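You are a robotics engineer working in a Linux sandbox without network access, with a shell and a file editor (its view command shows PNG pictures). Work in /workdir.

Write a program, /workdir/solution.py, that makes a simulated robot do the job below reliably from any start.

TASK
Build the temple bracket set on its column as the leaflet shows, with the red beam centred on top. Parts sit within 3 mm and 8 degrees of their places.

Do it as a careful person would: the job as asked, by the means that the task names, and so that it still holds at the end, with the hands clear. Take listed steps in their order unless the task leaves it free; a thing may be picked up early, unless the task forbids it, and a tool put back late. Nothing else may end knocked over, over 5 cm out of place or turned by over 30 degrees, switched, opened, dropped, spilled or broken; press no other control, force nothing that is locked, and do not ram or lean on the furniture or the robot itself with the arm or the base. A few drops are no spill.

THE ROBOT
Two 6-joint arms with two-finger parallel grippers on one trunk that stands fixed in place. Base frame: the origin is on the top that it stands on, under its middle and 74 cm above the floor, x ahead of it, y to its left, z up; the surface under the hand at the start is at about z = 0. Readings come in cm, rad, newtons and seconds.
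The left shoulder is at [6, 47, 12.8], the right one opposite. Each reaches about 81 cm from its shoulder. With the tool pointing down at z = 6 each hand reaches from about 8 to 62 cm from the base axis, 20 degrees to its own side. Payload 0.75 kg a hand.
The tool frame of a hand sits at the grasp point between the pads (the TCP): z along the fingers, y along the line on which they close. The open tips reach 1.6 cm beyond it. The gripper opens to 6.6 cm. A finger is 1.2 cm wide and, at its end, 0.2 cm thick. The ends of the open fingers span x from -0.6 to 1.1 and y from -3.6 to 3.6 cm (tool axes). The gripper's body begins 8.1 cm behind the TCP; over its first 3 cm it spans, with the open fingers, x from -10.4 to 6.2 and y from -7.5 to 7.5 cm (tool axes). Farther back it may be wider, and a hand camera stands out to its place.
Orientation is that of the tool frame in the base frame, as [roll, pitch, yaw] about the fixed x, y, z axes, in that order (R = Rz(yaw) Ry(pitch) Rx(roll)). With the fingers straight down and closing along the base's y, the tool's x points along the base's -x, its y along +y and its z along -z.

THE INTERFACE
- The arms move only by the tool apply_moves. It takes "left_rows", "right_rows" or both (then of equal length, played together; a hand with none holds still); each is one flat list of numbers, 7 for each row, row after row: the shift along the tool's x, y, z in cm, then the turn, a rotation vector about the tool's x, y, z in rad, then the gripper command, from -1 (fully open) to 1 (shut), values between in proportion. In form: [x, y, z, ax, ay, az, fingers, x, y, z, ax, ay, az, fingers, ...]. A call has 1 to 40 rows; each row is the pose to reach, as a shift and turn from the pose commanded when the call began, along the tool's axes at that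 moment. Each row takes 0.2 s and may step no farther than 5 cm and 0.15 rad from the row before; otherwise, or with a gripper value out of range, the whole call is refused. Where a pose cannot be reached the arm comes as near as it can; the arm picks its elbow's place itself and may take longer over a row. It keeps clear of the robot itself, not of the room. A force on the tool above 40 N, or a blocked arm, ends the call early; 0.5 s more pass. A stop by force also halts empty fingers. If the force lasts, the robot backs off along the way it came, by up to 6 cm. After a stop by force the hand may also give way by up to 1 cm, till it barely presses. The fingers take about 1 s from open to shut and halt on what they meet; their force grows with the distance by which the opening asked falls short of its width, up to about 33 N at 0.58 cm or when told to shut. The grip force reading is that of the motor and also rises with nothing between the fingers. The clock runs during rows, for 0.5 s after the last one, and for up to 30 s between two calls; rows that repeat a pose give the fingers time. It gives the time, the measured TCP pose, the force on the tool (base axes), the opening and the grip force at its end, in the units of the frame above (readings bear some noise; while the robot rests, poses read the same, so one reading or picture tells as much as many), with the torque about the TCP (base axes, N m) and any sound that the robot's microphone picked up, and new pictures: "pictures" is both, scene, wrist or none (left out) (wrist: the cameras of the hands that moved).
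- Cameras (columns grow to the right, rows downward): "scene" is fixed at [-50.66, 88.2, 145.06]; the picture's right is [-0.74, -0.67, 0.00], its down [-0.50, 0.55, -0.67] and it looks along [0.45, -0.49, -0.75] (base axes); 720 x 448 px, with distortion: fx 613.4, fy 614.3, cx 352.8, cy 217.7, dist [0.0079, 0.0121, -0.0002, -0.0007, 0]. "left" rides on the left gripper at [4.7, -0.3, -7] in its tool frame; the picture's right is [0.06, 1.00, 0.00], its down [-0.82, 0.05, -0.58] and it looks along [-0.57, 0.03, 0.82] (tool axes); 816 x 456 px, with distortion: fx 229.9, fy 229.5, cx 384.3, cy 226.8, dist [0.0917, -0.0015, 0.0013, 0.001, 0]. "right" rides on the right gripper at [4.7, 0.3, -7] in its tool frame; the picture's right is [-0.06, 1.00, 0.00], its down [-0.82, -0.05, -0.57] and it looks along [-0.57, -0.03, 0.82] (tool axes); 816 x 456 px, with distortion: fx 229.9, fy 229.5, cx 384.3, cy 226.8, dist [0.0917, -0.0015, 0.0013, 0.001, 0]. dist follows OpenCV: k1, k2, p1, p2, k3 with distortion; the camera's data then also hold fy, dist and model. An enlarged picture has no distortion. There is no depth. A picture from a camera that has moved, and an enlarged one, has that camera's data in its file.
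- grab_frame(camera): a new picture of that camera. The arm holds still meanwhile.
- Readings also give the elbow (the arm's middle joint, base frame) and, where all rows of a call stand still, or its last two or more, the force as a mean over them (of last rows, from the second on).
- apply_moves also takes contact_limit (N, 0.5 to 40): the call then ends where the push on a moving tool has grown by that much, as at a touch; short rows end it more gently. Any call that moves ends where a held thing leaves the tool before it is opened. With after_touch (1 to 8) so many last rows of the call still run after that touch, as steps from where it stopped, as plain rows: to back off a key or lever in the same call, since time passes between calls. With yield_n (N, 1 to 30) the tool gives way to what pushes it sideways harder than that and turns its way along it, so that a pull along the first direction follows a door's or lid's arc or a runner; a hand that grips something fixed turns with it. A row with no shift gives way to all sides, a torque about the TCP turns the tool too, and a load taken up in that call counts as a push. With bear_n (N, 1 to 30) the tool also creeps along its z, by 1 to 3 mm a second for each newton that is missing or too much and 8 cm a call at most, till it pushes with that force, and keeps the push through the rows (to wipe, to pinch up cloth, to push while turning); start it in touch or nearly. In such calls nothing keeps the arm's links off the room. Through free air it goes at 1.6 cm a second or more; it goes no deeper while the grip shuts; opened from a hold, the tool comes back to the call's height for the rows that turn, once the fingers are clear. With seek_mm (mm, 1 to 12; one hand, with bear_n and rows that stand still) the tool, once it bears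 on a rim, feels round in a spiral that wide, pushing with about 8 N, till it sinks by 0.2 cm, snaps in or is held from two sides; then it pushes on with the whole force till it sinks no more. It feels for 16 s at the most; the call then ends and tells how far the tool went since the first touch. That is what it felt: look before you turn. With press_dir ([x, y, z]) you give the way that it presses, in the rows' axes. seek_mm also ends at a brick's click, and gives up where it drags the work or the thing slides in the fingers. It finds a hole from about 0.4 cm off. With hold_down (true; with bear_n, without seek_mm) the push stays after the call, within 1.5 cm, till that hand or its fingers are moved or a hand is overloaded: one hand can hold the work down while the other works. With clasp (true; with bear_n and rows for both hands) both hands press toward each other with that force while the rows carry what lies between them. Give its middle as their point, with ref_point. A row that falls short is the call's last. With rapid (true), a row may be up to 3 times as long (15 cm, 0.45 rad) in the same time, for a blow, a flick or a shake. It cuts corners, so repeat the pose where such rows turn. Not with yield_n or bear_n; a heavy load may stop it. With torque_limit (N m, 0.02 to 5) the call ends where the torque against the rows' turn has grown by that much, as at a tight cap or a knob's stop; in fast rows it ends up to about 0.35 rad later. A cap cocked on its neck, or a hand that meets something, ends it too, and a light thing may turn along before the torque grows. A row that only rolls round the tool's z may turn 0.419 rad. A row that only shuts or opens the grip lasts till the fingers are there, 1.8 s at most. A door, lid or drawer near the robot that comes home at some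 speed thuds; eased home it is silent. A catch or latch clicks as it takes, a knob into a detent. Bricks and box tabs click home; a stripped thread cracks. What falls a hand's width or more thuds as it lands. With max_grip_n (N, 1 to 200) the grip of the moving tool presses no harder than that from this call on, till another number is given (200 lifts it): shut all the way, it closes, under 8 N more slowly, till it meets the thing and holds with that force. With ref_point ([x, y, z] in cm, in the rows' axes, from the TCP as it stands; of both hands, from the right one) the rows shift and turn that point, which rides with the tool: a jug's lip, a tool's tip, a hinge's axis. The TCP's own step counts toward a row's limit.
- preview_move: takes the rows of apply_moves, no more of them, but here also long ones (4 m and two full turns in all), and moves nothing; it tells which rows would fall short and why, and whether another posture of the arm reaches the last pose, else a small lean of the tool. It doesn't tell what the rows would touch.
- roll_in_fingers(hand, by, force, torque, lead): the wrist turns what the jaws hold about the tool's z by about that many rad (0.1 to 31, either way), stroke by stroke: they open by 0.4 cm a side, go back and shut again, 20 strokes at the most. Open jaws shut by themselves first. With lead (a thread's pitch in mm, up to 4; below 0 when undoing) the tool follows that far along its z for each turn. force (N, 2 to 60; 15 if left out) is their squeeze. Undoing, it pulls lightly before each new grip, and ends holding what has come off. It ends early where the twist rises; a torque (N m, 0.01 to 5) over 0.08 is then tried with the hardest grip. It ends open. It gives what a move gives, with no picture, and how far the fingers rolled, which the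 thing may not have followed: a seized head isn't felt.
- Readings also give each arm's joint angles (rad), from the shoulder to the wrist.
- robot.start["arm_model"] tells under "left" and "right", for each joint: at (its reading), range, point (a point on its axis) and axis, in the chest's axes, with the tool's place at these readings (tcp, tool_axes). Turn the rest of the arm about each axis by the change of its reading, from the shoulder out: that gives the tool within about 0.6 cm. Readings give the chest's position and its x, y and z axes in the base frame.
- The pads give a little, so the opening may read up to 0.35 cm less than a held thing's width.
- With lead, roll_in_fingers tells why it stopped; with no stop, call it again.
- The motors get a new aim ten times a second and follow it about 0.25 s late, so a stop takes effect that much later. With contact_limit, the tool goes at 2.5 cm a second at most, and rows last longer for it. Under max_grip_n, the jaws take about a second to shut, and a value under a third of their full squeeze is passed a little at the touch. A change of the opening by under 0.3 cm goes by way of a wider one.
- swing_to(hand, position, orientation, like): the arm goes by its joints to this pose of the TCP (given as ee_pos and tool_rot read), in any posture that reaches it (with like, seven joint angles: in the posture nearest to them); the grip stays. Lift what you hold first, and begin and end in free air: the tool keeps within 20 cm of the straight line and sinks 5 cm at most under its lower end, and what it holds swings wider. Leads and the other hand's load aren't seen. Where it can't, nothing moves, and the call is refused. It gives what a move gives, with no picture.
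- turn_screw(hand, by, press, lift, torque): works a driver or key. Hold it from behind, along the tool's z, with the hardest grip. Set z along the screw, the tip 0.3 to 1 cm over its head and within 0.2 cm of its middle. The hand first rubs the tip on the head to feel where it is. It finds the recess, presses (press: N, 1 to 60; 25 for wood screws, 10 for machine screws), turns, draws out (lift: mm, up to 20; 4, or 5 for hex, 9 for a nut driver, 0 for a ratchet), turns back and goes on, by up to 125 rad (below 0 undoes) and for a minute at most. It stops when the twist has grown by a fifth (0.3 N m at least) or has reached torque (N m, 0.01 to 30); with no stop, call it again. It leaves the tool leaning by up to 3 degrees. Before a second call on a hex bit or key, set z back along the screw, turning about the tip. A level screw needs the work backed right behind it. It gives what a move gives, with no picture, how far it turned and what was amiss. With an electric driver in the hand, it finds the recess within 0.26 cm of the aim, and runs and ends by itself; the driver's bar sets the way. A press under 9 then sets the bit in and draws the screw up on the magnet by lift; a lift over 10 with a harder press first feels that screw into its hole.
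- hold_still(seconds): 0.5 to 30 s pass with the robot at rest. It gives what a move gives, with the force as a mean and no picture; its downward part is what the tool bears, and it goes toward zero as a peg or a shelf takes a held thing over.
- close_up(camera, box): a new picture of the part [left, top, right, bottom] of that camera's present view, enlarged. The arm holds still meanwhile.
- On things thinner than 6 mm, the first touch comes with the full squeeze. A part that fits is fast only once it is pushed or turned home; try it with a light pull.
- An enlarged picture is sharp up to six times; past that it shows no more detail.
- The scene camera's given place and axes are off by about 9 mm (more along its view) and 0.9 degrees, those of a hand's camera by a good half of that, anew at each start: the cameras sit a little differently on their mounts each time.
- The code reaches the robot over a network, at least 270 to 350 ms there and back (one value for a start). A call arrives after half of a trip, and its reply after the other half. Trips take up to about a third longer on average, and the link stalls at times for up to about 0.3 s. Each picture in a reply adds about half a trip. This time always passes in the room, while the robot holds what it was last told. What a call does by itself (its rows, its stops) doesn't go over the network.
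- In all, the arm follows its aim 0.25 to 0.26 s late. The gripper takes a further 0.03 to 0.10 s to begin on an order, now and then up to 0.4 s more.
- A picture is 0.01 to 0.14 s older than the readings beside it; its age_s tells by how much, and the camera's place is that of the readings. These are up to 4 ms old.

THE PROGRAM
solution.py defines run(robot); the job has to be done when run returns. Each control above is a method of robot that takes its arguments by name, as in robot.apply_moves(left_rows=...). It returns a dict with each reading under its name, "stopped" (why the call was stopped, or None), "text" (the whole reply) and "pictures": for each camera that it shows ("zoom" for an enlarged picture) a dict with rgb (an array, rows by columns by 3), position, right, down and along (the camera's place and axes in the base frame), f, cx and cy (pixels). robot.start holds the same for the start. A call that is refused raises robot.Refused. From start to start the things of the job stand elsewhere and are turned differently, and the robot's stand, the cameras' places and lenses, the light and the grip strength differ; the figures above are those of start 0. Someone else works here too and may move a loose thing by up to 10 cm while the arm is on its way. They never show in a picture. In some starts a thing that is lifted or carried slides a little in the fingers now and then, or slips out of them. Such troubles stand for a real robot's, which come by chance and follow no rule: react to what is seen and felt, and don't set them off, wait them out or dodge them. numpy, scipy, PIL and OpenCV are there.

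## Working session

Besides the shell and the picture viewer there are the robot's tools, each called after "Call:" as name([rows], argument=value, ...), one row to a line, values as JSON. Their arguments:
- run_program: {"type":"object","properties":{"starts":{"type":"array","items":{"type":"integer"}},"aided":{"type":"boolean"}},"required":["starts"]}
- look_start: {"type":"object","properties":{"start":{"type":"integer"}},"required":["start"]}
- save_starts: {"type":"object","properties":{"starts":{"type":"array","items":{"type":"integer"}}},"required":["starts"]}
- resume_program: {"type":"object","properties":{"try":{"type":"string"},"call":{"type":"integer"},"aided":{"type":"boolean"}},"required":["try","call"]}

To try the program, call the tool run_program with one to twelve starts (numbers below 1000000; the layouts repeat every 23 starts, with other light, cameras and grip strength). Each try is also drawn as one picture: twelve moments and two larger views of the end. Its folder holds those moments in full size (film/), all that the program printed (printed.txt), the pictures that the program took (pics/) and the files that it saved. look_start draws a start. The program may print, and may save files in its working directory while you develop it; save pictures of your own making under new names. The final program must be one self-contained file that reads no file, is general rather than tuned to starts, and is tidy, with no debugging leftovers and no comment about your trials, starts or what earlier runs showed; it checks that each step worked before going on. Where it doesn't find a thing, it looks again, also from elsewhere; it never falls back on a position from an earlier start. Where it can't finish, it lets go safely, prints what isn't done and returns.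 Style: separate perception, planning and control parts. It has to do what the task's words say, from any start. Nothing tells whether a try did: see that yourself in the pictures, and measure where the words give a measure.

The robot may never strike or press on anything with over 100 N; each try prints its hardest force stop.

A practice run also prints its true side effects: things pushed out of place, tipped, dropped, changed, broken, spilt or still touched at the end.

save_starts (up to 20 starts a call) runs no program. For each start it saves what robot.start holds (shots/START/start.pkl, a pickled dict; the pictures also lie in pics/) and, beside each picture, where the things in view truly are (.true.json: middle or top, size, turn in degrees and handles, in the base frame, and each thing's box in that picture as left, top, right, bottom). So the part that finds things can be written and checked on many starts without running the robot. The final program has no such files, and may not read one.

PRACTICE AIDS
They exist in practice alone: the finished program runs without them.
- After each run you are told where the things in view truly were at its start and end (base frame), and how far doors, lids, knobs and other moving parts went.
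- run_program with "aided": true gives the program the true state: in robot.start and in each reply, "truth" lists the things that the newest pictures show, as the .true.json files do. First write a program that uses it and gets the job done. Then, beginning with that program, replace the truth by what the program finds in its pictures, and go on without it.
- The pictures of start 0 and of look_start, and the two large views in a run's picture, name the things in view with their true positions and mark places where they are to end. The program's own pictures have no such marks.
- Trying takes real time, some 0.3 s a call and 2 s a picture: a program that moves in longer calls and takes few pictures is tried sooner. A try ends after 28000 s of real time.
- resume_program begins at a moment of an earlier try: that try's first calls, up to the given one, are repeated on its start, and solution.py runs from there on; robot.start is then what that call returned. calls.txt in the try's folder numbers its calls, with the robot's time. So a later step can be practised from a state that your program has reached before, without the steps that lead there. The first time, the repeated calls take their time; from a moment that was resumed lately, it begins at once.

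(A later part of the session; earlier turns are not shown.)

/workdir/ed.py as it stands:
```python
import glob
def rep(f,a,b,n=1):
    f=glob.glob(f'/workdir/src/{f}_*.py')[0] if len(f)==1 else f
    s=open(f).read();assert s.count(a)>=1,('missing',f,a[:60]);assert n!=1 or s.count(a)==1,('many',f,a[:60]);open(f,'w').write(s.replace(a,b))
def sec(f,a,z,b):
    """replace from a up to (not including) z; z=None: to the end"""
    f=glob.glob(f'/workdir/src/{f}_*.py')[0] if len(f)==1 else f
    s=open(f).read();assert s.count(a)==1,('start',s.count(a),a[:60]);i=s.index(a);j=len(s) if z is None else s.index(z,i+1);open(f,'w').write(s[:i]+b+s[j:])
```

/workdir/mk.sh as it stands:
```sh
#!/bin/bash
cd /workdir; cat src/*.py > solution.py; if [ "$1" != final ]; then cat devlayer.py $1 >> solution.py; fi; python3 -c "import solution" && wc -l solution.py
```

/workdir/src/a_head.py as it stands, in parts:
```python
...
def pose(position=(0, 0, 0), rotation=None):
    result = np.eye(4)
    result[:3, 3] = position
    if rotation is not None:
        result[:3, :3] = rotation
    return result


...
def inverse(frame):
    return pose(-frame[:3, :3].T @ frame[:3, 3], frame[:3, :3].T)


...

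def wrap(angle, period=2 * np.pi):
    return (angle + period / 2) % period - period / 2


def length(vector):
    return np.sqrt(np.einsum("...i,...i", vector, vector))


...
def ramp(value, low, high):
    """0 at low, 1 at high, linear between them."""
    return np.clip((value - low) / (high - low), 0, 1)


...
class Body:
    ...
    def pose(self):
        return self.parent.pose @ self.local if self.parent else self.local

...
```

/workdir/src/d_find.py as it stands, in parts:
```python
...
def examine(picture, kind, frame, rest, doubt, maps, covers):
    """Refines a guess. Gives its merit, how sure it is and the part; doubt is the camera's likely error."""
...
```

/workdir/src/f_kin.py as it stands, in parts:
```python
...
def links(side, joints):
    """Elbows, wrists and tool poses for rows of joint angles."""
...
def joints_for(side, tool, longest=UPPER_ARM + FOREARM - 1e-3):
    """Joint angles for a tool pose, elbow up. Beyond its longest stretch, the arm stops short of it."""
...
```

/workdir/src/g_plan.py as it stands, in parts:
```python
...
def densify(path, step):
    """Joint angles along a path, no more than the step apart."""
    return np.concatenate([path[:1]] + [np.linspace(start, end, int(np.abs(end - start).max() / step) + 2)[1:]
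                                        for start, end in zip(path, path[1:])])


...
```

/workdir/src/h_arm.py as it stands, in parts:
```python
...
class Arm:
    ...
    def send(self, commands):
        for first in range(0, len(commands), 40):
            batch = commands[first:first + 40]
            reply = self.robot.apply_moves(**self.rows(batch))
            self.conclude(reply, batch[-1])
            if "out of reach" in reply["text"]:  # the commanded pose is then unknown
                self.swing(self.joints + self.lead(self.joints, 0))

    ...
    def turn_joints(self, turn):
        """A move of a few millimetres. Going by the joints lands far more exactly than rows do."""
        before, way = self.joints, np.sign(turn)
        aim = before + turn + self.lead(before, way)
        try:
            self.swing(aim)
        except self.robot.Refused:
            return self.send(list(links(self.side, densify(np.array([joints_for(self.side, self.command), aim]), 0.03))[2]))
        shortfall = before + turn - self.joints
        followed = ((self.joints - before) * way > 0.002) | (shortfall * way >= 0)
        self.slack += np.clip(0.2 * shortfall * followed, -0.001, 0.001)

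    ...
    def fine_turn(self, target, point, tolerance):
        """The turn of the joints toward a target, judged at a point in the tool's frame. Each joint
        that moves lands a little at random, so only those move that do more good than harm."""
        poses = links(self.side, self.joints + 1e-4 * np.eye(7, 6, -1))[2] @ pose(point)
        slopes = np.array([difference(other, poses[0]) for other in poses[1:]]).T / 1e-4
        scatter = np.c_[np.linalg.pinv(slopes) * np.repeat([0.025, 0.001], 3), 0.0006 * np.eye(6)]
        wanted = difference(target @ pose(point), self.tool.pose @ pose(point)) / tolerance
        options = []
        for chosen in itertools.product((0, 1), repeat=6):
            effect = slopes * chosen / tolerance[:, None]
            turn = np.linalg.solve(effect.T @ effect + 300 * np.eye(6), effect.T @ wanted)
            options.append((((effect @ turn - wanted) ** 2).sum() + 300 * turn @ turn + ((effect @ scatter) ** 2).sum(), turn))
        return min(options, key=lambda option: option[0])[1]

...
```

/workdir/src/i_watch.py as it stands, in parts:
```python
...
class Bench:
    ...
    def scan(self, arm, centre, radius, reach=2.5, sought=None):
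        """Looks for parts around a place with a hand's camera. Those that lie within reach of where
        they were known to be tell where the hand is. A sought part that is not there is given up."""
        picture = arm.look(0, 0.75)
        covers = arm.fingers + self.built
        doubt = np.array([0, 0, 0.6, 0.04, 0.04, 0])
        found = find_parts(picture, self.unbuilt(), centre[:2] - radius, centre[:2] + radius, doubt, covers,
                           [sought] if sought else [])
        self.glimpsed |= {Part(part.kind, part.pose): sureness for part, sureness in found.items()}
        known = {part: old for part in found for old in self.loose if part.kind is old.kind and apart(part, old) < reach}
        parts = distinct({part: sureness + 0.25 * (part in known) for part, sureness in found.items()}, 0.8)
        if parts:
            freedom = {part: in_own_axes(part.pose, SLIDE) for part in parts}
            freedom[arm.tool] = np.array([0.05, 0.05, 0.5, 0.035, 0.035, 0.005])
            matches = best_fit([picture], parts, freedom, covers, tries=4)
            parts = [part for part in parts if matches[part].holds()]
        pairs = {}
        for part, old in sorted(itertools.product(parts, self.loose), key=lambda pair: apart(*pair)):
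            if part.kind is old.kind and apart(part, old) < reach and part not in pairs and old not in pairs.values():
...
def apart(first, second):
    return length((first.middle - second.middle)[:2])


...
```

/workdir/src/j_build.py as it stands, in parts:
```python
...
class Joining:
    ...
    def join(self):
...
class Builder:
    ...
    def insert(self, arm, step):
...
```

```bash
cd /workdir && cat src/g_plan.py
```

```text
# ======================================================================
# Planning: clearance and paths
# ======================================================================

TABLE = Body(block((-50, 150), (-200, 200), (-20, 0)))
MAST = Body(Shape([Solid(round_taper([(5.5, 0), (5, 6)])),
                   Solid([(x - 0.26 * (z - 6), y, z) for x, y, z in round_taper([(3.5, 6), (3, 60)])]),
                   Solid(cuboid((-17, -3), (-7, 7), (57, 68)))]))
BASE_SHAPE = Shape([Solid(round_taper([(10.5, 0), (10.5, 1.5)])), Solid(round_taper([(7, 0), (7, 8), (5.5, 16)]))])
BERTH_SHAPE = Shape([Solid(round_taper([(13, 0), (13, 5)])), Solid(round_taper([(10.5, 6), (5.5, 15)]))])
BASES = [Body(BASE_SHAPE, pose(SHOULDER[side] * (1, 1, 0))) for side in SIDES]
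BERTHS = [Body(BERTH_SHAPE, base.pose) for base in BASES]  # within these the robot may refuse to go
HAND_SHAPE = Shape([Solid(cuboid(*box)) for box in HAND_BOXES])
LINK_SHAPE = block((-3.2, 3.2), (-4.2, 4.2), (-2, 33))


def grid(box, spacing):
    return cuboid(*(np.linspace(low, high, int((high - low) / spacing) + 2) for low, high in box))


HAND_POINTS = np.array([point for box in HAND_BOXES for point in grid(box, 3.2)])


def finger_points(opening):
    sections = [(1.6, -0.3, 0.8, 0.2), (0.7, -0.55, 0.9, 0.55), (-0.2, -0.87, 1.07, 0.97),
                (-1.5, -1.4, 1.4, 1.55), (-3, -2.1, 2.1, 2.1), (-5, -2.9, 2.9, 2.3)]
    return np.array([(x, side * (opening / 2 + y), z) for z, back, front, outer in sections
                     for x in (back, front) for y in (0, outer) for side in (-1, 1)])


def link_bodies(side, joints):
    """The upper arm and the forearm."""
    waist = rot_z(joints[0])
    return [Body(LINK_SHAPE, pose(SHOULDER[side], waist @ rot_y(joints[1] + BEND))),
            Body(LINK_SHAPE, pose(links(side, [joints])[0][0], waist @ rot_y(joints[1] + joints[2])))]


def carry_all(frames, points):
    frames = np.asarray(frames)
    return points @ frames[:, :3, :3].transpose(0, 2, 1) + frames[:, None, :3, 3]


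def clearance(points, obstacles, limit=4.0):
    flat = points.reshape(-1, 3)
    result = np.full(len(flat), limit)
    extent = cuboid(*((axis.min(), axis.max()) for axis in flat.T))
    for body in obstacles:
        into_body = inverse(body.pose)
        corners = carry(into_body, extent)
        if (corners.min(0) < body.shape.high + limit).all() and (corners.max(0) > body.shape.low - limit).all():
            result = np.minimum(result, body.shape.distance(carry(into_body, flat), limit))
    return result.reshape(points.shape[:-1])


def arm_clearance(side, joints, spots, obstacles):
    """For rows of joint angles: the clearance of spots on the hand, then of the forearm and the upper arm."""
    elbows, wrists, _ = links(side, joints)
    upper = (elbows - SHOULDER[side])[:, None] / UPPER_ARM
    from_shoulder = spots - SHOULDER[side]
    beside = from_shoulder - upper * np.clip((from_shoulder * upper).sum(-1, keepdims=True), 0, UPPER_ARM)
    forearm = elbows[:, None] + np.linspace(0, 1, 7)[:, None] * (wrists - elbows)[:, None]
    bends = SHOULDER[side] + Rotation.from_euler("ZY", np.asarray(joints)[:, :2]).apply(UPPER_ARM * UP)
    return np.c_[np.minimum(clearance(spots, obstacles), length(beside) - 2.5),
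                 clearance(forearm, obstacles, 8.0).min(1) - 4, clearance(bends, obstacles, 10.0) - 6]


def densify(path, step):
    """Joint angles along a path, no more than the step apart."""
    return np.concatenate([path[:1]] + [np.linspace(start, end, int(np.abs(end - start).max() / step) + 2)[1:]
                                        for start, end in zip(path, path[1:])])


def detour(side, start, goal, share, boldness):
    """A random posture above the way from start to goal."""
    shares = np.clip(share + RANDOM.normal(0, 0.5 * boldness * RANDOM.random(), 6), -0.2, 1.2)
    joints = start + shares * (goal - start)
    tool = shifted(tool_at(side, joints), [*RANDOM.normal(0, 4 * boldness, 2), RANDOM.uniform(0, 22)])
    outward = rot_z(joints[0])[:, 0]
    for _ in range(30):
        tool = shifted(tool, -outward * (stretch(side, tool) > 57.5))
    return np.clip(np.r_[joints_for(side, tool)[:5], joints[5]], LOWEST, HIGHEST)


def find_path(arm, goal, obstacles):
    """Joint angles that lead to the goal well clear of everything, or None."""
    start, error, points = arm.joints, arm.error, arm.outline_points()
    marks = np.r_[points, [-HAND * UP] * 2]  # the wrist stands for the two links

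    def spots_and_gaps(joints):
        spots = carry_all([moved(reading, error) for reading in links(arm.side, joints)[2]], marks)
        return spots, arm_clearance(arm.side, joints, spots[:, :-2], obstacles)

    ends, end_gaps = spots_and_gaps([start, goal])

    def shortfall(joints):
        spots, gaps = spots_and_gaps(joints)
        needed = np.minimum(0.75 * end_gaps, end_gaps - 0.2)[:, None] + 0.12 * length(spots - ends[:, None])
        return (np.minimum(needed.min(0), 3.5) - gaps).max()

    def effort(path):
        return length(np.diff(path, axis=0) * (1.6, 1.6, 1.2, 1, 1, 0.8)).sum()

    least, best = 1.5, None
    for boldness in np.linspace(0.2, 2.4, 12):
        paths = [np.array([start, detour(arm.side, start, goal, 0.1, boldness),
                           detour(arm.side, start, goal, 0.9, boldness), goal]) for _ in range(24)]
        for path in sorted([np.array([start, goal])] + paths, key=effort):
            lack = shortfall(densify(path, 0.3))
            if lack < least:
                lack = shortfall(densify(path, 0.05))
            if lack <= 0:
                return path
            if lack < least:
                least, best = lack, path
    return best


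# ======================================================================
# Planning: grasps, seats and places to pass a part on
# ======================================================================

PAD = np.array([0.25, 0, 1.0])  # the middle of the pads' grip, in the tool's frame
HOPELESS = 100.0


@dataclass(eq=False)
class Grasp:
    tool: np.ndarray  # in the part's frame
    width: float
    cost: float
    builds: bool  # whether the camera sees enough of the joint to build with it

    @property
    def opening(self):
        """How far the fingers are open on their way around the part."""
        return min(self.width + 1.4, FULL_OPENING)


def grasps_of(kind):
    """Grips are (turn of the hand, place between the pads, width, cost, fit for building)."""
    if kind is SMALL_BLOCK:
        by_one_ear = [(0, (0, aside, 2.15), 0.59, 10, False) for aside in (-1.255, 1.255)]
        grips = [(0, (0, 0, 1.6), 3.1, 0, True), (np.pi / 2, (0, 0, 1), 3.1, 4, True)] + by_one_ear
    elif kind is LARGE_BLOCK:
        grips = [(turn, (0, 0, 1.6), 5.7, 0, True) for turn in (0, np.pi / 2)]
    else:
        building = {SHORT_REDDISH: [(2.1, 2.15, 0.3), (4.0, 1.7, 0)], SHORT_BLACK: [(2.1, 2.15, 0), (4.0, 1.7, 0.3)],
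                    LONG_REDDISH: [(2.3, 1.6, 0)], LONG_BLACK: [(2.5, 1.7, 0), (3.4, 1.8, 0.3)],
                    BEAM: [(2.8, 1.2, 0)]}[kind]
        grips = [(0, (along, 0, height), 1.8, cost, True) for along, height, cost in building]
        grips += [(0, (along, 0, 1.3 if kind is BEAM else 1.6), 1.8, (along / 4) ** 2, False)
                  for along in (-6.5, -4, -2.2, 4.5, 6.5) if abs(along) < kind.shape.high[0] - 2.4]
    best_lean = {LARGE_BLOCK: -0.45, SMALL_BLOCK: -0.1}.get(kind, 0)  # lets the camera see under a block
    return [Grasp(upright(0, 0, 0, turn + flip) @ pose(place, rot_y(lean) @ DOWN) @ pose(-PAD),
                  width, cost + ((lean - best_lean) / 0.4) ** 2, builds)
            for turn, place, width, cost, builds in grips
            for flip in (0, np.pi) for lean in np.radians(np.arange(-50, 51, 10))]


def righting_grasps_of(kind):
    """Grips on a part that has fallen over. A block is taken with the hand leaning toward its top,
    so that leaning the other way rights it. A long part is taken by whichever faces stand upright."""
    if kind.material == WOOD:
        height, width = 1.6 if kind is LARGE_BLOCK else 1.15, 2 * kind.shape.high[1]
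        return [Grasp(upright(0, 0, height, turn) @ pose(rotation=rot_y(lean) @ DOWN) @ pose(-PAD),
                      width, 15 * abs(lean), False)
                for turn in np.arange(4) * np.pi / 2 for lean in np.radians(np.arange(-175, 181, 5))]
    height = min(kind.shape.high[2], ARM_HEIGHT)
    return [Grasp(upright(0, 0, height / 2, flip) @ pose((along, 0, 0), rot_x(roll) @ rot_y(lean) @ DOWN)
                  @ pose(-PAD - (0, 0, 0.1)), height if roll else 1.8, (lean / 0.4) ** 2, False)
            for flip in (0, np.pi) for along in (-2.8, 2.8) for roll in (-np.pi / 2, 0, np.pi / 2)
            for lean in np.radians(np.arange(-40, 41, 10))]


GRASPS = {kind: grasps_of(kind) for kind in KINDS if kind is not COLUMN}
RIGHTING_GRASPS = {kind: righting_grasps_of(kind) for kind in GRASPS}


def grasps_at(kind, frame):
    return (RIGHTING_GRASPS if fallen(frame) else GRASPS)[kind]


def way_out(tool, rise):
    """The poses through which a hand leaves a part: up along the pads' faces, then back."""
    upward = UP - tool[2, 1] * tool[:3, 1]
    raised = shifted(tool, rise * upward)
    return raised, shifted(raised @ pose((0, 0, -5)), upward)


def pose_costs(arm, tools, openings, obstacles, rise):
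    """How awkward each tool pose is, with the way out of it."""
    readings = [moved(tool, -error) for tool, error in zip(tools, arm.errors_at(tools))]
    spans = np.array([stretch(arm.side, shifted(reading, rise * UP)) for reading in readings])
    costs = HOPELESS + np.maximum(spans - 56, 0)
    possible = (spans < 59.6) & (np.array(tools)[:, 2, 2] < -0.5)
    for opening in set(openings):
        chosen = np.flatnonzero(possible & (np.array(openings) == opening))
        if not chosen.size:
            continue
        truly, as_read = ([frame for index in chosen for frame in (poses[index], *way_out(poses[index], rise))]
                          for poses in (tools, readings))
        joints = np.array([joints_for(arm.side, reading) for reading in as_read])
        room = np.minimum(joints - LOWEST, HIGHEST - joints).reshape(len(chosen), -1).min(1)
        points = np.r_[finger_points(opening), HAND_POINTS]
        doubt = np.minimum(0.1 + 0.075 * np.r_[length(points - (0, 0, 1.6)), HAND, HAND], 1)
        gaps = arm_clearance(arm.side, joints, carry_all(truly, points), obstacles) / doubt
        gap = gaps.reshape(len(chosen), -1).min(1)
        berth = clearance(carry_all(readings, points)[chosen], BERTHS).min(1)
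        costs[chosen] = (4 * ramp(spans[chosen], 56, 59.6) ** 2 + 5 * ramp(room, 0.15, 0) ** 2
                         + 12 * ramp(gap, 3, 0) ** 3 + 12 * ramp(berth, 1, -2) + 20 * ramp(room, 0, -0.3)
                         + HOPELESS * ((room < 0) | (gap < 0) | (berth < -2)))
    return costs


def pick_options(arm, kind, frame, obstacles, rolls=(0,)):
    """For each grasp: the cost of taking the part with it, and the tool's pose for that.

    Beside a wall the hand may come in rolled; the part then mostly rights itself between the pads.
    """
    grasps = grasps_at(kind, frame)
    tools = [frame @ grasp.tool @ pose(PAD, rot_x(roll)) @ pose(-PAD) for roll in rolls for grasp in grasps]
    openings = [grasp.opening - 0.2 for grasp in grasps] * len(rolls)
    costs = pose_costs(arm, tools, openings, obstacles, 2.5).reshape(len(rolls), -1)
    costs += 14 * np.abs(rolls)[:, None] + [grasp.cost for grasp in grasps]
    return costs.min(0), [tools[roll * len(grasps) + index] for index, roll in enumerate(costs.argmin(0))]


def place_costs(arm, kind, frame, grasps, obstacles, rise):
    """Costs of setting a part down, for each of the alike poses and each grasp."""
    tools = [target @ grasp.tool for target in alike_poses(kind, frame) for grasp in grasps]
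    openings = [grasp.width + 0.6 for grasp in grasps] * (len(tools) // len(grasps))
    return pose_costs(arm, tools, openings, obstacles, rise).reshape(-1, len(grasps))


def hand_end(grasp):
    """Toward which end of a long part the hand holds it: 1 or -1."""
    return np.sign(carry(grasp.tool, PAD)[0])


def lap_course(end, height):
    """A black arm's pose over its seat on the way in: shifted and tilted toward the end in the hand."""
    along = np.interp(height, (0.4, 0.95, 1.0, 2.3), (0, -0.06, 0.22, 0.43))
    return pose((end * along, 0, height), rot_y(0.12 * end * ramp(height, 0.3, 1.0)))


def building_costs(arm, step, seat, grasps, obstacles, headroom):
    """Costs of building a part in, for each of the alike poses and each grasp."""
    costs = place_costs(arm, step.kind, seat, grasps, obstacles, step.entry + headroom)
    if step.kind.material == BLACK:
        entering = [replace(grasp, tool=lap_course(hand_end(grasp), step.entry) @ grasp.tool) for grasp in grasps]
        costs = np.maximum(costs, place_costs(arm, step.kind, seat, entering, obstacles, headroom))
    return costs


def viewpoint(arms, point, obstacles, covers):
    """An arm, and a pose from which its camera sees a point past the covers."""
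    options = []
    spots = point + np.array(cuboid((-1.5, 1.5), (-1.5, 1.5), [0.5]))
    for arm in arms:
        heading = np.arctan2(*(point - SHOULDER[arm.side])[1::-1])
        whims = RANDOM.normal(size=(500, 4)) * np.linspace(0, 1.6, 500)[:, None]
        tools = [pose(point, rot_z(heading) @ rot([0.3 * aside, 0.5 * outward, 0]) @ rot_z(spin) @ DOWN)
                 @ pose((2, 0, min(4 * nearer - 17, -9))) for aside, outward, spin, nearer in whims]
        costs = (whims ** 2).sum(1) + pose_costs(arm, tools, [FULL_OPENING] * len(tools), obstacles, 0)
        costs += 50 * ramp(clearance(carry_all(tools, arm.outline_points()), obstacles, 7.0).min(1), 7, 0) ** 2
        for index in np.argsort(costs)[:150]:
            eye = carry(tools[index], arm.camera.local[:3, 3])
            options.append((costs[index] + 20 * np.mean(cast(covers, eye, spots - eye)[0] < 1), arm, tools[index]))
    return min(options, key=lambda option: option[0])


def seat_of(step, built):
    """Where a step's part fits the parts built so far as they really sit."""
    def implied(number):
        return built[number].pose @ inverse(STEPS[number].place) @ step.place

    nominal = implied(0)
    offset = offset_from(implied(step.base), nominal)
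    if step.kind is SMALL_BLOCK:
        return moved(nominal, np.r_[nominal[:3, :3] @ offset[:3], 0, 0, offset[5]])
    if step.across:
        along = np.array([(inverse(step.place) @ STEPS[number].place)[0, 3] for number in step.across])
        aside = np.array([offset_from(built[number].pose, nominal)[1] for number in step.across])
        offset[1] = aside.mean()
        offset[5] = (along @ aside + offset[5]) / (along @ along + 1)
    if step.along:
        offset[0] = np.mean([offset_from(built[number].pose, nominal)[0] for number in step.along])
    return nominal @ upright(*offset[:3], offset[5] - np.clip(offset[5], -0.003, 0.003))


@dataclass
class Move:
    """A part is taken by an arm. If there is a spot, it is to be set down there."""
    cost: float
    arm: object
    part: Part
    grasp: Grasp
    tool: np.ndarray  # in the part's frame, as the hand comes in
    spot: np.ndarray = None
    uses: int = 0  # how often the hand has tried to go on with this grip


class Planner:
    """Chooses how a part gets to its seat, given what stands where."""

    def __init__(self, arms, fixed, parts, step, seat):
        self.arms, self.fixed, self.parts, self.kind = arms, fixed, parts, step.kind
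        self.centre = (seat @ inverse(step.place))[:2, 3]
        grasps = GRASPS[self.kind]
        unfit = np.array([HOPELESS * (not grasp.builds) for grasp in grasps])
        self.building = {arm: building_costs(arm, step, seat, grasps, fixed, 2).min(0) + unfit for arm in arms}

    def around(self, part):
        return self.fixed + [other for other in self.parts if other is not part]

    def plan(self, parts, whim):
        """The best move for any one of the parts. The whim stirs the costs, to try other ways."""
        parts = [part for part in parts if fallen(part.pose)] or parts
        takings = {}
        for part, arm in itertools.product(parts, self.arms):
            costs, tools = pick_options(arm, self.kind, part.pose, self.around(part))
            if 4 < costs.min() < 1.3 * HOPELESS:
                costs, tools = pick_options(arm, self.kind, part.pose, self.around(part), (0, -0.17, 0.17, -0.34, 0.34))
            costs += 10 * ramp(length(part.pose[:2, 3] - self.centre), 10, 22) * (len(parts) > 1)  # first those in the way
            takings[part, arm] = costs + whim * RANDOM.random(len(costs)), tools
        best = min((self.cheapest(part, arm, *taking, self.further(arm, part.pose))
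                    for (part, arm), taking in takings.items()), key=lambda move: move.cost)
        floor = min(costs.min() for costs, _ in takings.values()) + min(map(min, self.building.values()))
        if best.cost < floor + 6:
            return best
        part = min(takings, key=lambda key: takings[key][0].min())[0]
        for relay in self.relays(part, {arm: takings[part, arm] for arm in self.arms}, whim):
            best = min(best, relay, key=lambda move: move.cost)
            if best.cost < floor + 4:
                break
        return best

    def cheapest(self, part, arm, costs, tools, further, spot=None):
        grasps, index = grasps_at(self.kind, part.pose), np.argmin(costs + further)
        while costs[index] < HOPELESS and arm.refuses(tools[index], grasps[index].opening):
            costs[index] += HOPELESS
            index = np.argmin(costs + further)
        return Move((costs + further)[index], arm, part, grasps[index], inverse(part.pose) @ tools[index], spot)

    def further(self, arm, frame):
        return 0 if fallen(frame) else self.building[arm]

    def onward(self, spot, around):
        """The cost of going on with a part that has been set down at a spot."""
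        return min((pick_options(arm, self.kind, spot, around)[0] + self.further(arm, spot)).min() for arm in self.arms)

    def relays(self, part, takings, whim):
        """Moves to free spots from which the part can be built in."""
        around = self.around(part)
        givers = [arm for arm, (costs, _) in takings.items() if costs.min() < HOPELESS]
        for crowding, spot in self.free_spots(around, givers) if givers else []:
            onward = self.onward(spot, around)
            for arm in givers if onward < HOPELESS else []:
                setting = place_costs(arm, self.kind, spot, GRASPS[self.kind], around, 4).min(0)
                yield self.cheapest(part, arm, *takings[arm],
                                    setting + onward + crowding + 3 + whim * RANDOM.random(), spot)

    def spot_for_held(self, arm):
        """Where the part in a hand is best set down, as nearly upright as the hand can lean."""
        hanging = DOWN @ arm.held.local[:3, :3]
        axis = np.cross(hanging[:, 2], UP)
        tilt = np.arctan2(length(axis), hanging[2, 2])
        righting = min(tilt, 0.7) if self.kind.material == WOOD else tilt * (not arm.holds_sideways())
        rest = resting(self.kind.shape, rot(axis * righting / (length(axis) + 1e-9)) @ hanging)
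        around, options = self.around(arm.held), []
        for crowding, stand in self.free_spots(around, [arm]):
            for spot in (stand @ rest, stand @ upright(0, 0, 0, np.pi) @ rest):
                options.append((crowding + place_costs(arm, self.kind, spot, [arm.grasp()], around, 4).min(), spot))
        cost, spot = min(sorted(options, key=lambda option: option[0])[:16],
                         key=lambda option: option[0] + 0.5 * min(self.onward(option[1], around), HOPELESS))
        return spot if cost < HOPELESS else None

    def handover(self, giver):
        """A pose in the air for a part held sideways, and the move by which the other hand takes it there."""
        part, taker = giver.held, next(arm for arm in self.arms if arm is not giver)
        frames = [upright(*RANDOM.uniform((12, -12, 7, 0), (46, 12, 30, 2 * np.pi)))
                  @ pose(rotation=rot_x(RANDOM.choice((-1, 1)) * RANDOM.uniform(0.7, 0.87))) for _ in range(1200)]
        frames = [frame for frame in frames if frame[:2, 2] @ SHOULDER[taker.side][:2] > 22]
        tools = [frame @ inverse(part.local) for frame in frames]
        costs = pose_costs(giver, tools, [FULL_OPENING] * len(tools), self.around(part), 3)
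        costs += 0.1 * np.array(frames)[:, 2, 3]
        costs += HOPELESS * (clearance(carry_all(tools, giver.outline_points()), self.around(part)).min(1) < 3)
        grasps = [grasp for grasp in GRASPS[self.kind] if not grasp.builds]
        options = []
        for index in np.argsort(costs)[:25]:
            hand = [Body(body.shape, tools[index] @ inverse(giver.tool.pose) @ body.pose)
                    for body in (giver.tool, *giver.fingers)]
            taking = pose_costs(taker, [frames[index] @ grasp.tool for grasp in grasps], [4.0] * len(grasps),
                                self.around(part) + hand, 3) + [grasp.cost for grasp in grasps]
            grasp = grasps[taking.argmin()]
            options.append((frames[index], Move(costs[index] + taking.min(), taker, part, grasp, grasp.tool)))
        return min(options, key=lambda option: option[1].cost)

    def free_spots(self, around, givers, count=30):
        """Varied poses on the table, with room around them and near to a giver and a builder."""
        shape = self.kind.shape
        spots = np.array([upright(x, y, 0, yaw) for x in np.arange(8, 54, 2.5) for y in np.arange(-45, 25, 2.5)
                          for yaw in np.arange(0, self.kind.period - 0.01, np.pi / 12)])
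        footprint = np.array(grid([*zip(shape.low[:2], shape.high[:2]), (1.5, 1.5)], 2.5))[::2]
        gaps = clearance(carry_all(spots, footprint), [body for body in around if body is not TABLE]).min(1)
        crowding = 4 * ramp(gaps, 4, 1) ** 2 + HOPELESS * (gaps < 1.2)

        def strain(arm):
            away = spots[:, :2, 3] - SHOULDER[arm.side][:2]
            lengthwise = np.abs((away * spots[:, :2, 0]).sum(1)) / length(away)
            return (np.maximum(length(away) - 47 - 6 * lengthwise, 0) / 5) ** 2 + 4 * ramp(length(away), 32, 18)

        rank = (crowding + np.min([strain(arm) for arm in givers], axis=0)
                + np.min([strain(arm) + self.building[arm].min() for arm in self.arms], axis=0))
        order = np.argsort(rank + RANDOM.random(len(rank)))[:count]
        return [(crowding[index], spots[index]) for index in order if rank[index] < HOPELESS]
```

```bash
cd /workdir && sed -n 205,225p src/d_find.py; grep -n '#' src/d_find.py src/e_room.py src/f_kin.py | cut -c1-170; grep -n '"""' src/d_find.py src/e_room.py src/f_kin.py | cut -c1-170
```

```text
def overlap(first, second):
    return second.shape.distance(carry(inverse(second.pose), core_points(first)), 1).min() < 0.4


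def find_parts(picture, kinds, low, high, doubt=0.0, covers=(), hints=()):
    """Parts of the given kinds that may lie in a stretch of the table, each with how sure it is.
    Glare can hide a part's colour, so the poses of the hints are examined in any case."""
    view = TopView(picture, low, high, covers=covers)
    setting = doubt, colour_maps(picture), covers
    found = {}
    for hint, aside in itertools.product(hints, (0, -1, 1, -2, 2)):
        frame = upright(*hint.middle[:2], 0, yaw_of(hint.pose))
        _, sureness, part = examine(picture, hint.kind, frame @ pose((0, aside, 0)), inverse(frame) @ hint.pose, *setting)
        found[part] = sureness
    for kind in kinds:
        for score, frame in view.guesses(kind, 12 if kind is SMALL_BLOCK else 4):
            if not any(sureness > 0.9 and overlap(Part(kind, frame), other) for other, sureness in found.items()):
                part, sureness = identify(picture, kind, frame, *setting)
                found[part] = max(sureness * ramp(score, 0, 0.35), 0.5 * score)
    return found
src/d_find.py:1:# ======================================================================
src/d_find.py:2:# Perception: finding parts on the table
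src/d_find.py:3:# ======================================================================
src/d_find.py:53:        self.evidence[BLACK] = cv2.morphologyEx(dark, cv2.MORPH_CLOSE, np.ones((7, 7)))  # bridges glare
src/d_find.py:239:        in_line = np.arcsin(np.clip(np.tan(pitches) * sight[2] / sight[1], -1, 1))  # keeps its direction in the picture
src/e_room.py:1:# ======================================================================
src/e_room.py:2:# Perception: the room
src/e_room.py:3:# ======================================================================
src/f_kin.py:1:# ======================================================================
src/f_kin.py:2:# Planning: kinematics
src/f_kin.py:3:# ======================================================================
src/d_find.py:11:    """For each pixel, how much it looks like wood, reddish wood, red lacquer and something grey."""
src/d_find.py:27:    """A picture laid flat on a level plane, with the evidence for each material in each cell."""
src/d_find.py:61:        """The cells that a material of the shape covers when it stands at the place."""
src/d_find.py:72:        """How well a part explains the evidence."""
src/d_find.py:81:        """How well the kind, turned as the frame is, explains the evidence around each cell of the window."""
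src/d_find.py:92:        """Scores and poses, best first, at which a part of this kind may lie."""
src/d_find.py:112:    """The direction of the long side of the column's speckled foot, and how clearly it shows."""
src/d_find.py:127:    """The share of a part's pegs, tenon or caps in view that show in their colour."""
src/d_find.py:146:    """How far a long part must slide lengthwise for its pegs or caps to show."""
src/d_find.py:163:    """A fitted part's merit beside other poses of its kind, and how sure it is."""
src/d_find.py:170:    """Refines a guess. Gives its merit, how sure it is and the part; doubt is the camera's likely error."""
src/d_find.py:193:    """The part that best explains a guess, standing or fallen over, and how sure it is."""
src/d_find.py:211:    """Parts of the given kinds that may lie in a stretch of the table, each with how sure it is.
src/d_find.py:212:    Glare can hide a part's colour, so the poses of the hints are examined in any case."""
src/d_find.py:229:    """Parts in random poses near a guess, as they may have come to lie against or on top of others."""
src/d_find.py:249:    """The part in a pose close by, and often rolled over, which hardly changes its outline."""
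src/d_find.py:256:    """Parts of a kind, turned any way, that may lie around a point, each with how sure it is.
src/d_find.py:257:    The first picture gives the guesses; the others tell how far from its camera they lie."""
src/d_find.py:285:    """The surest of the found parts that do not overlap each other."""
src/e_room.py:11:    """For lines on the table at several levels along a heading, and at several slants
src/e_room.py:12:    (in degrees): the step in colour over each line, at each point along it."""
src/e_room.py:25:    """The wall to the right. If none shows, it is taken to be as near as it may be."""
src/e_room.py:37:    """The leaflet's stand, from the bright edge at its foot."""
src/f_kin.py:16:    """Elbows, wrists and tool poses for rows of joint angles."""
src/f_kin.py:33:    """Distance from the shoulder to the wrist."""
src/f_kin.py:38:    """Joint angles for a tool pose, elbow up. Beyond its longest stretch, the arm stops short of it."""
```

```bash
cd /workdir && cat > /tmp/e.py <<'EOF'
import sys; sys.path.insert(0,'/workdir')
from ed import *
rep('d','''        _, sureness, part = examine(picture, hint.kind, frame @ pose((0, aside, 0)), inverse(frame) @ hint.pose, *setting)
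''','''        rest = inverse(frame) @ hint.pose
        _, sureness, part = examine(picture, hint.kind, frame @ pose((0, aside, 0)), rest, *setting)
''')
rep('g','''            costs += 10 * ramp(length(part.pose[:2, 3] - self.centre), 10, 22) * (len(parts) > 1)  # first those in the way
''','''            if len(parts) > 1:  # those in the way go first
                costs += 10 * ramp(length(part.pose[:2, 3] - self.centre), 10, 22)
''')
rep('h','''            return self.send(list(links(self.side, densify(np.array([joints_for(self.side, self.command), aim]), 0.03))[2]))
''','''            path = densify(np.array([joints_for(self.side, self.command), aim]), 0.03)
            return self.send(list(links(self.side, path)[2]))
''')
rep('h','''            options.append((((effect @ turn - wanted) ** 2).sum() + 300 * turn @ turn + ((effect @ scatter) ** 2).sum(), turn))
''','''            cost = ((effect @ turn - wanted) ** 2).sum() + 300 * turn @ turn + ((effect @ scatter) ** 2).sum()
            options.append((cost, turn))
''')
rep('i','''        known = {part: old for part in found for old in self.loose if part.kind is old.kind and apart(part, old) < reach}
''','''        known = {part for part in found for old in self.loose if part.kind is old.kind and apart(part, old) < reach}
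''')
EOF
python3 /tmp/e.py; cat > unused.py <<'EOF'
import ast,re,collections,glob
src=''.join(open(f).read() for f in sorted(glob.glob('/workdir/src/*.py')))
t=ast.parse(src);loads=collections.Counter();defs=set()
for n in ast.walk(t):
    if isinstance(n,ast.Name): (loads.update([n.id]) if isinstance(n.ctx,ast.Load) else defs.add(n.id))
    elif isinstance(n,ast.Attribute): (loads.update([n.attr]) if isinstance(n.ctx,ast.Load) else defs.add(n.attr))
    elif isinstance(n,(ast.FunctionDef,ast.ClassDef)): defs.add(n.name)
    elif isinstance(n,ast.alias): defs.add(n.asname or n.name)
print('unused:',[d for d in defs if not loads[d]])
for f in ast.walk(t):
    if isinstance(f,ast.FunctionDef):
        L={n.id for n in ast.walk(f) if isinstance(n,ast.Name) and isinstance(n.ctx,ast.Load)}
        S={n.id for n in ast.walk(f) if isinstance(n,ast.Name) and not isinstance(n.ctx,ast.Load)}|{a.arg for a in f.args.args}
        u=[s for s in S-L if s not in('_','self')]
        if u: print(f.name,u)
print([i+1 for i,l in enumerate(src.split('\n')) if len(l)>120 or l!=l.rstrip()])
print('blank runs',[src[:m.start()].count('\n') for m in re.finditer(r'\n{4,}',src)], 'few blanks',[src[:m.start()].count('\n') for m in re.finditer(r'[^\n]\n\n(def |class |# ====)',src)])
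EOF
python3 unused.py; export OMP_NUM_THREADS=1 OPENBLAS_NUM_THREADS=1; ./mk.sh; python3 t_mock.py 0 15 | tail -5
```

```text
unused: ['_', 'wrap']
[]
blank runs [] few blanks [13]
2539 solution.py
0 built 14 calls 329 9s
15 built 14 calls 344 10s
```

```bash
cd /workdir && cat > /tmp/e.py <<'EOF'
import sys; sys.path.insert(0,'/workdir')
from ed import *
rep('a','''def wrap(angle, period=2 * np.pi):
    return (angle + period / 2) % period - period / 2


''','')
EOF
python3 /tmp/e.py; grep -ln 'wrap(' *.py exp/*.py | head -20; export OMP_NUM_THREADS=1 OPENBLAS_NUM_THREADS=1; ./mk.sh; python3 t_mock.py 0 | tail -5; cat acc.py | head -30
```

```text
devlayer.py
solution.py
t2.py
t_bench.py
t_find.py
t_find2.py
t_finds.py
2535 solution.py
0 built 14 calls 329 8s
"""acc.py: lines 'start cx cy yaw : x y x y ...' on stdin -> offsets (mm) from the nearest nominal place, in the column's axes"""
import sys,numpy as np
N=np.array([(0,0),(5.34,0),(-5.34,0),(0,5.34),(0,-5.34),(9.04,0),(-9.04,0)])
A=[]
for l in sys.stdin:
    a,b=l.split(':');s,cx,cy,yaw=map(float,a.split());P=np.array(b.split(),float).reshape(-1,2)-(cx,cy);t=np.radians(yaw)
    P=P@np.array([[np.cos(t),-np.sin(t)],[np.sin(t),np.cos(t)]])
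    k=np.linalg.norm(P[:,None]-N,axis=2).argmin(1);D=10*(P-N[k]);A+=[(kk,*d) for kk,d in zip(k,D)]
    print(int(s),'max %.1f'%np.linalg.norm(D,axis=1).max(),' '.join('%d(%.1f %.1f)'%(kk,*d) for kk,d in zip(k,D)))
A=np.array(A)
for k in range(7):
    if (A[:,0]==k).any(): print(k,A[A[:,0]==k,1:].mean(0).round(2),A[A[:,0]==k,1:].std(0).round(2))
```

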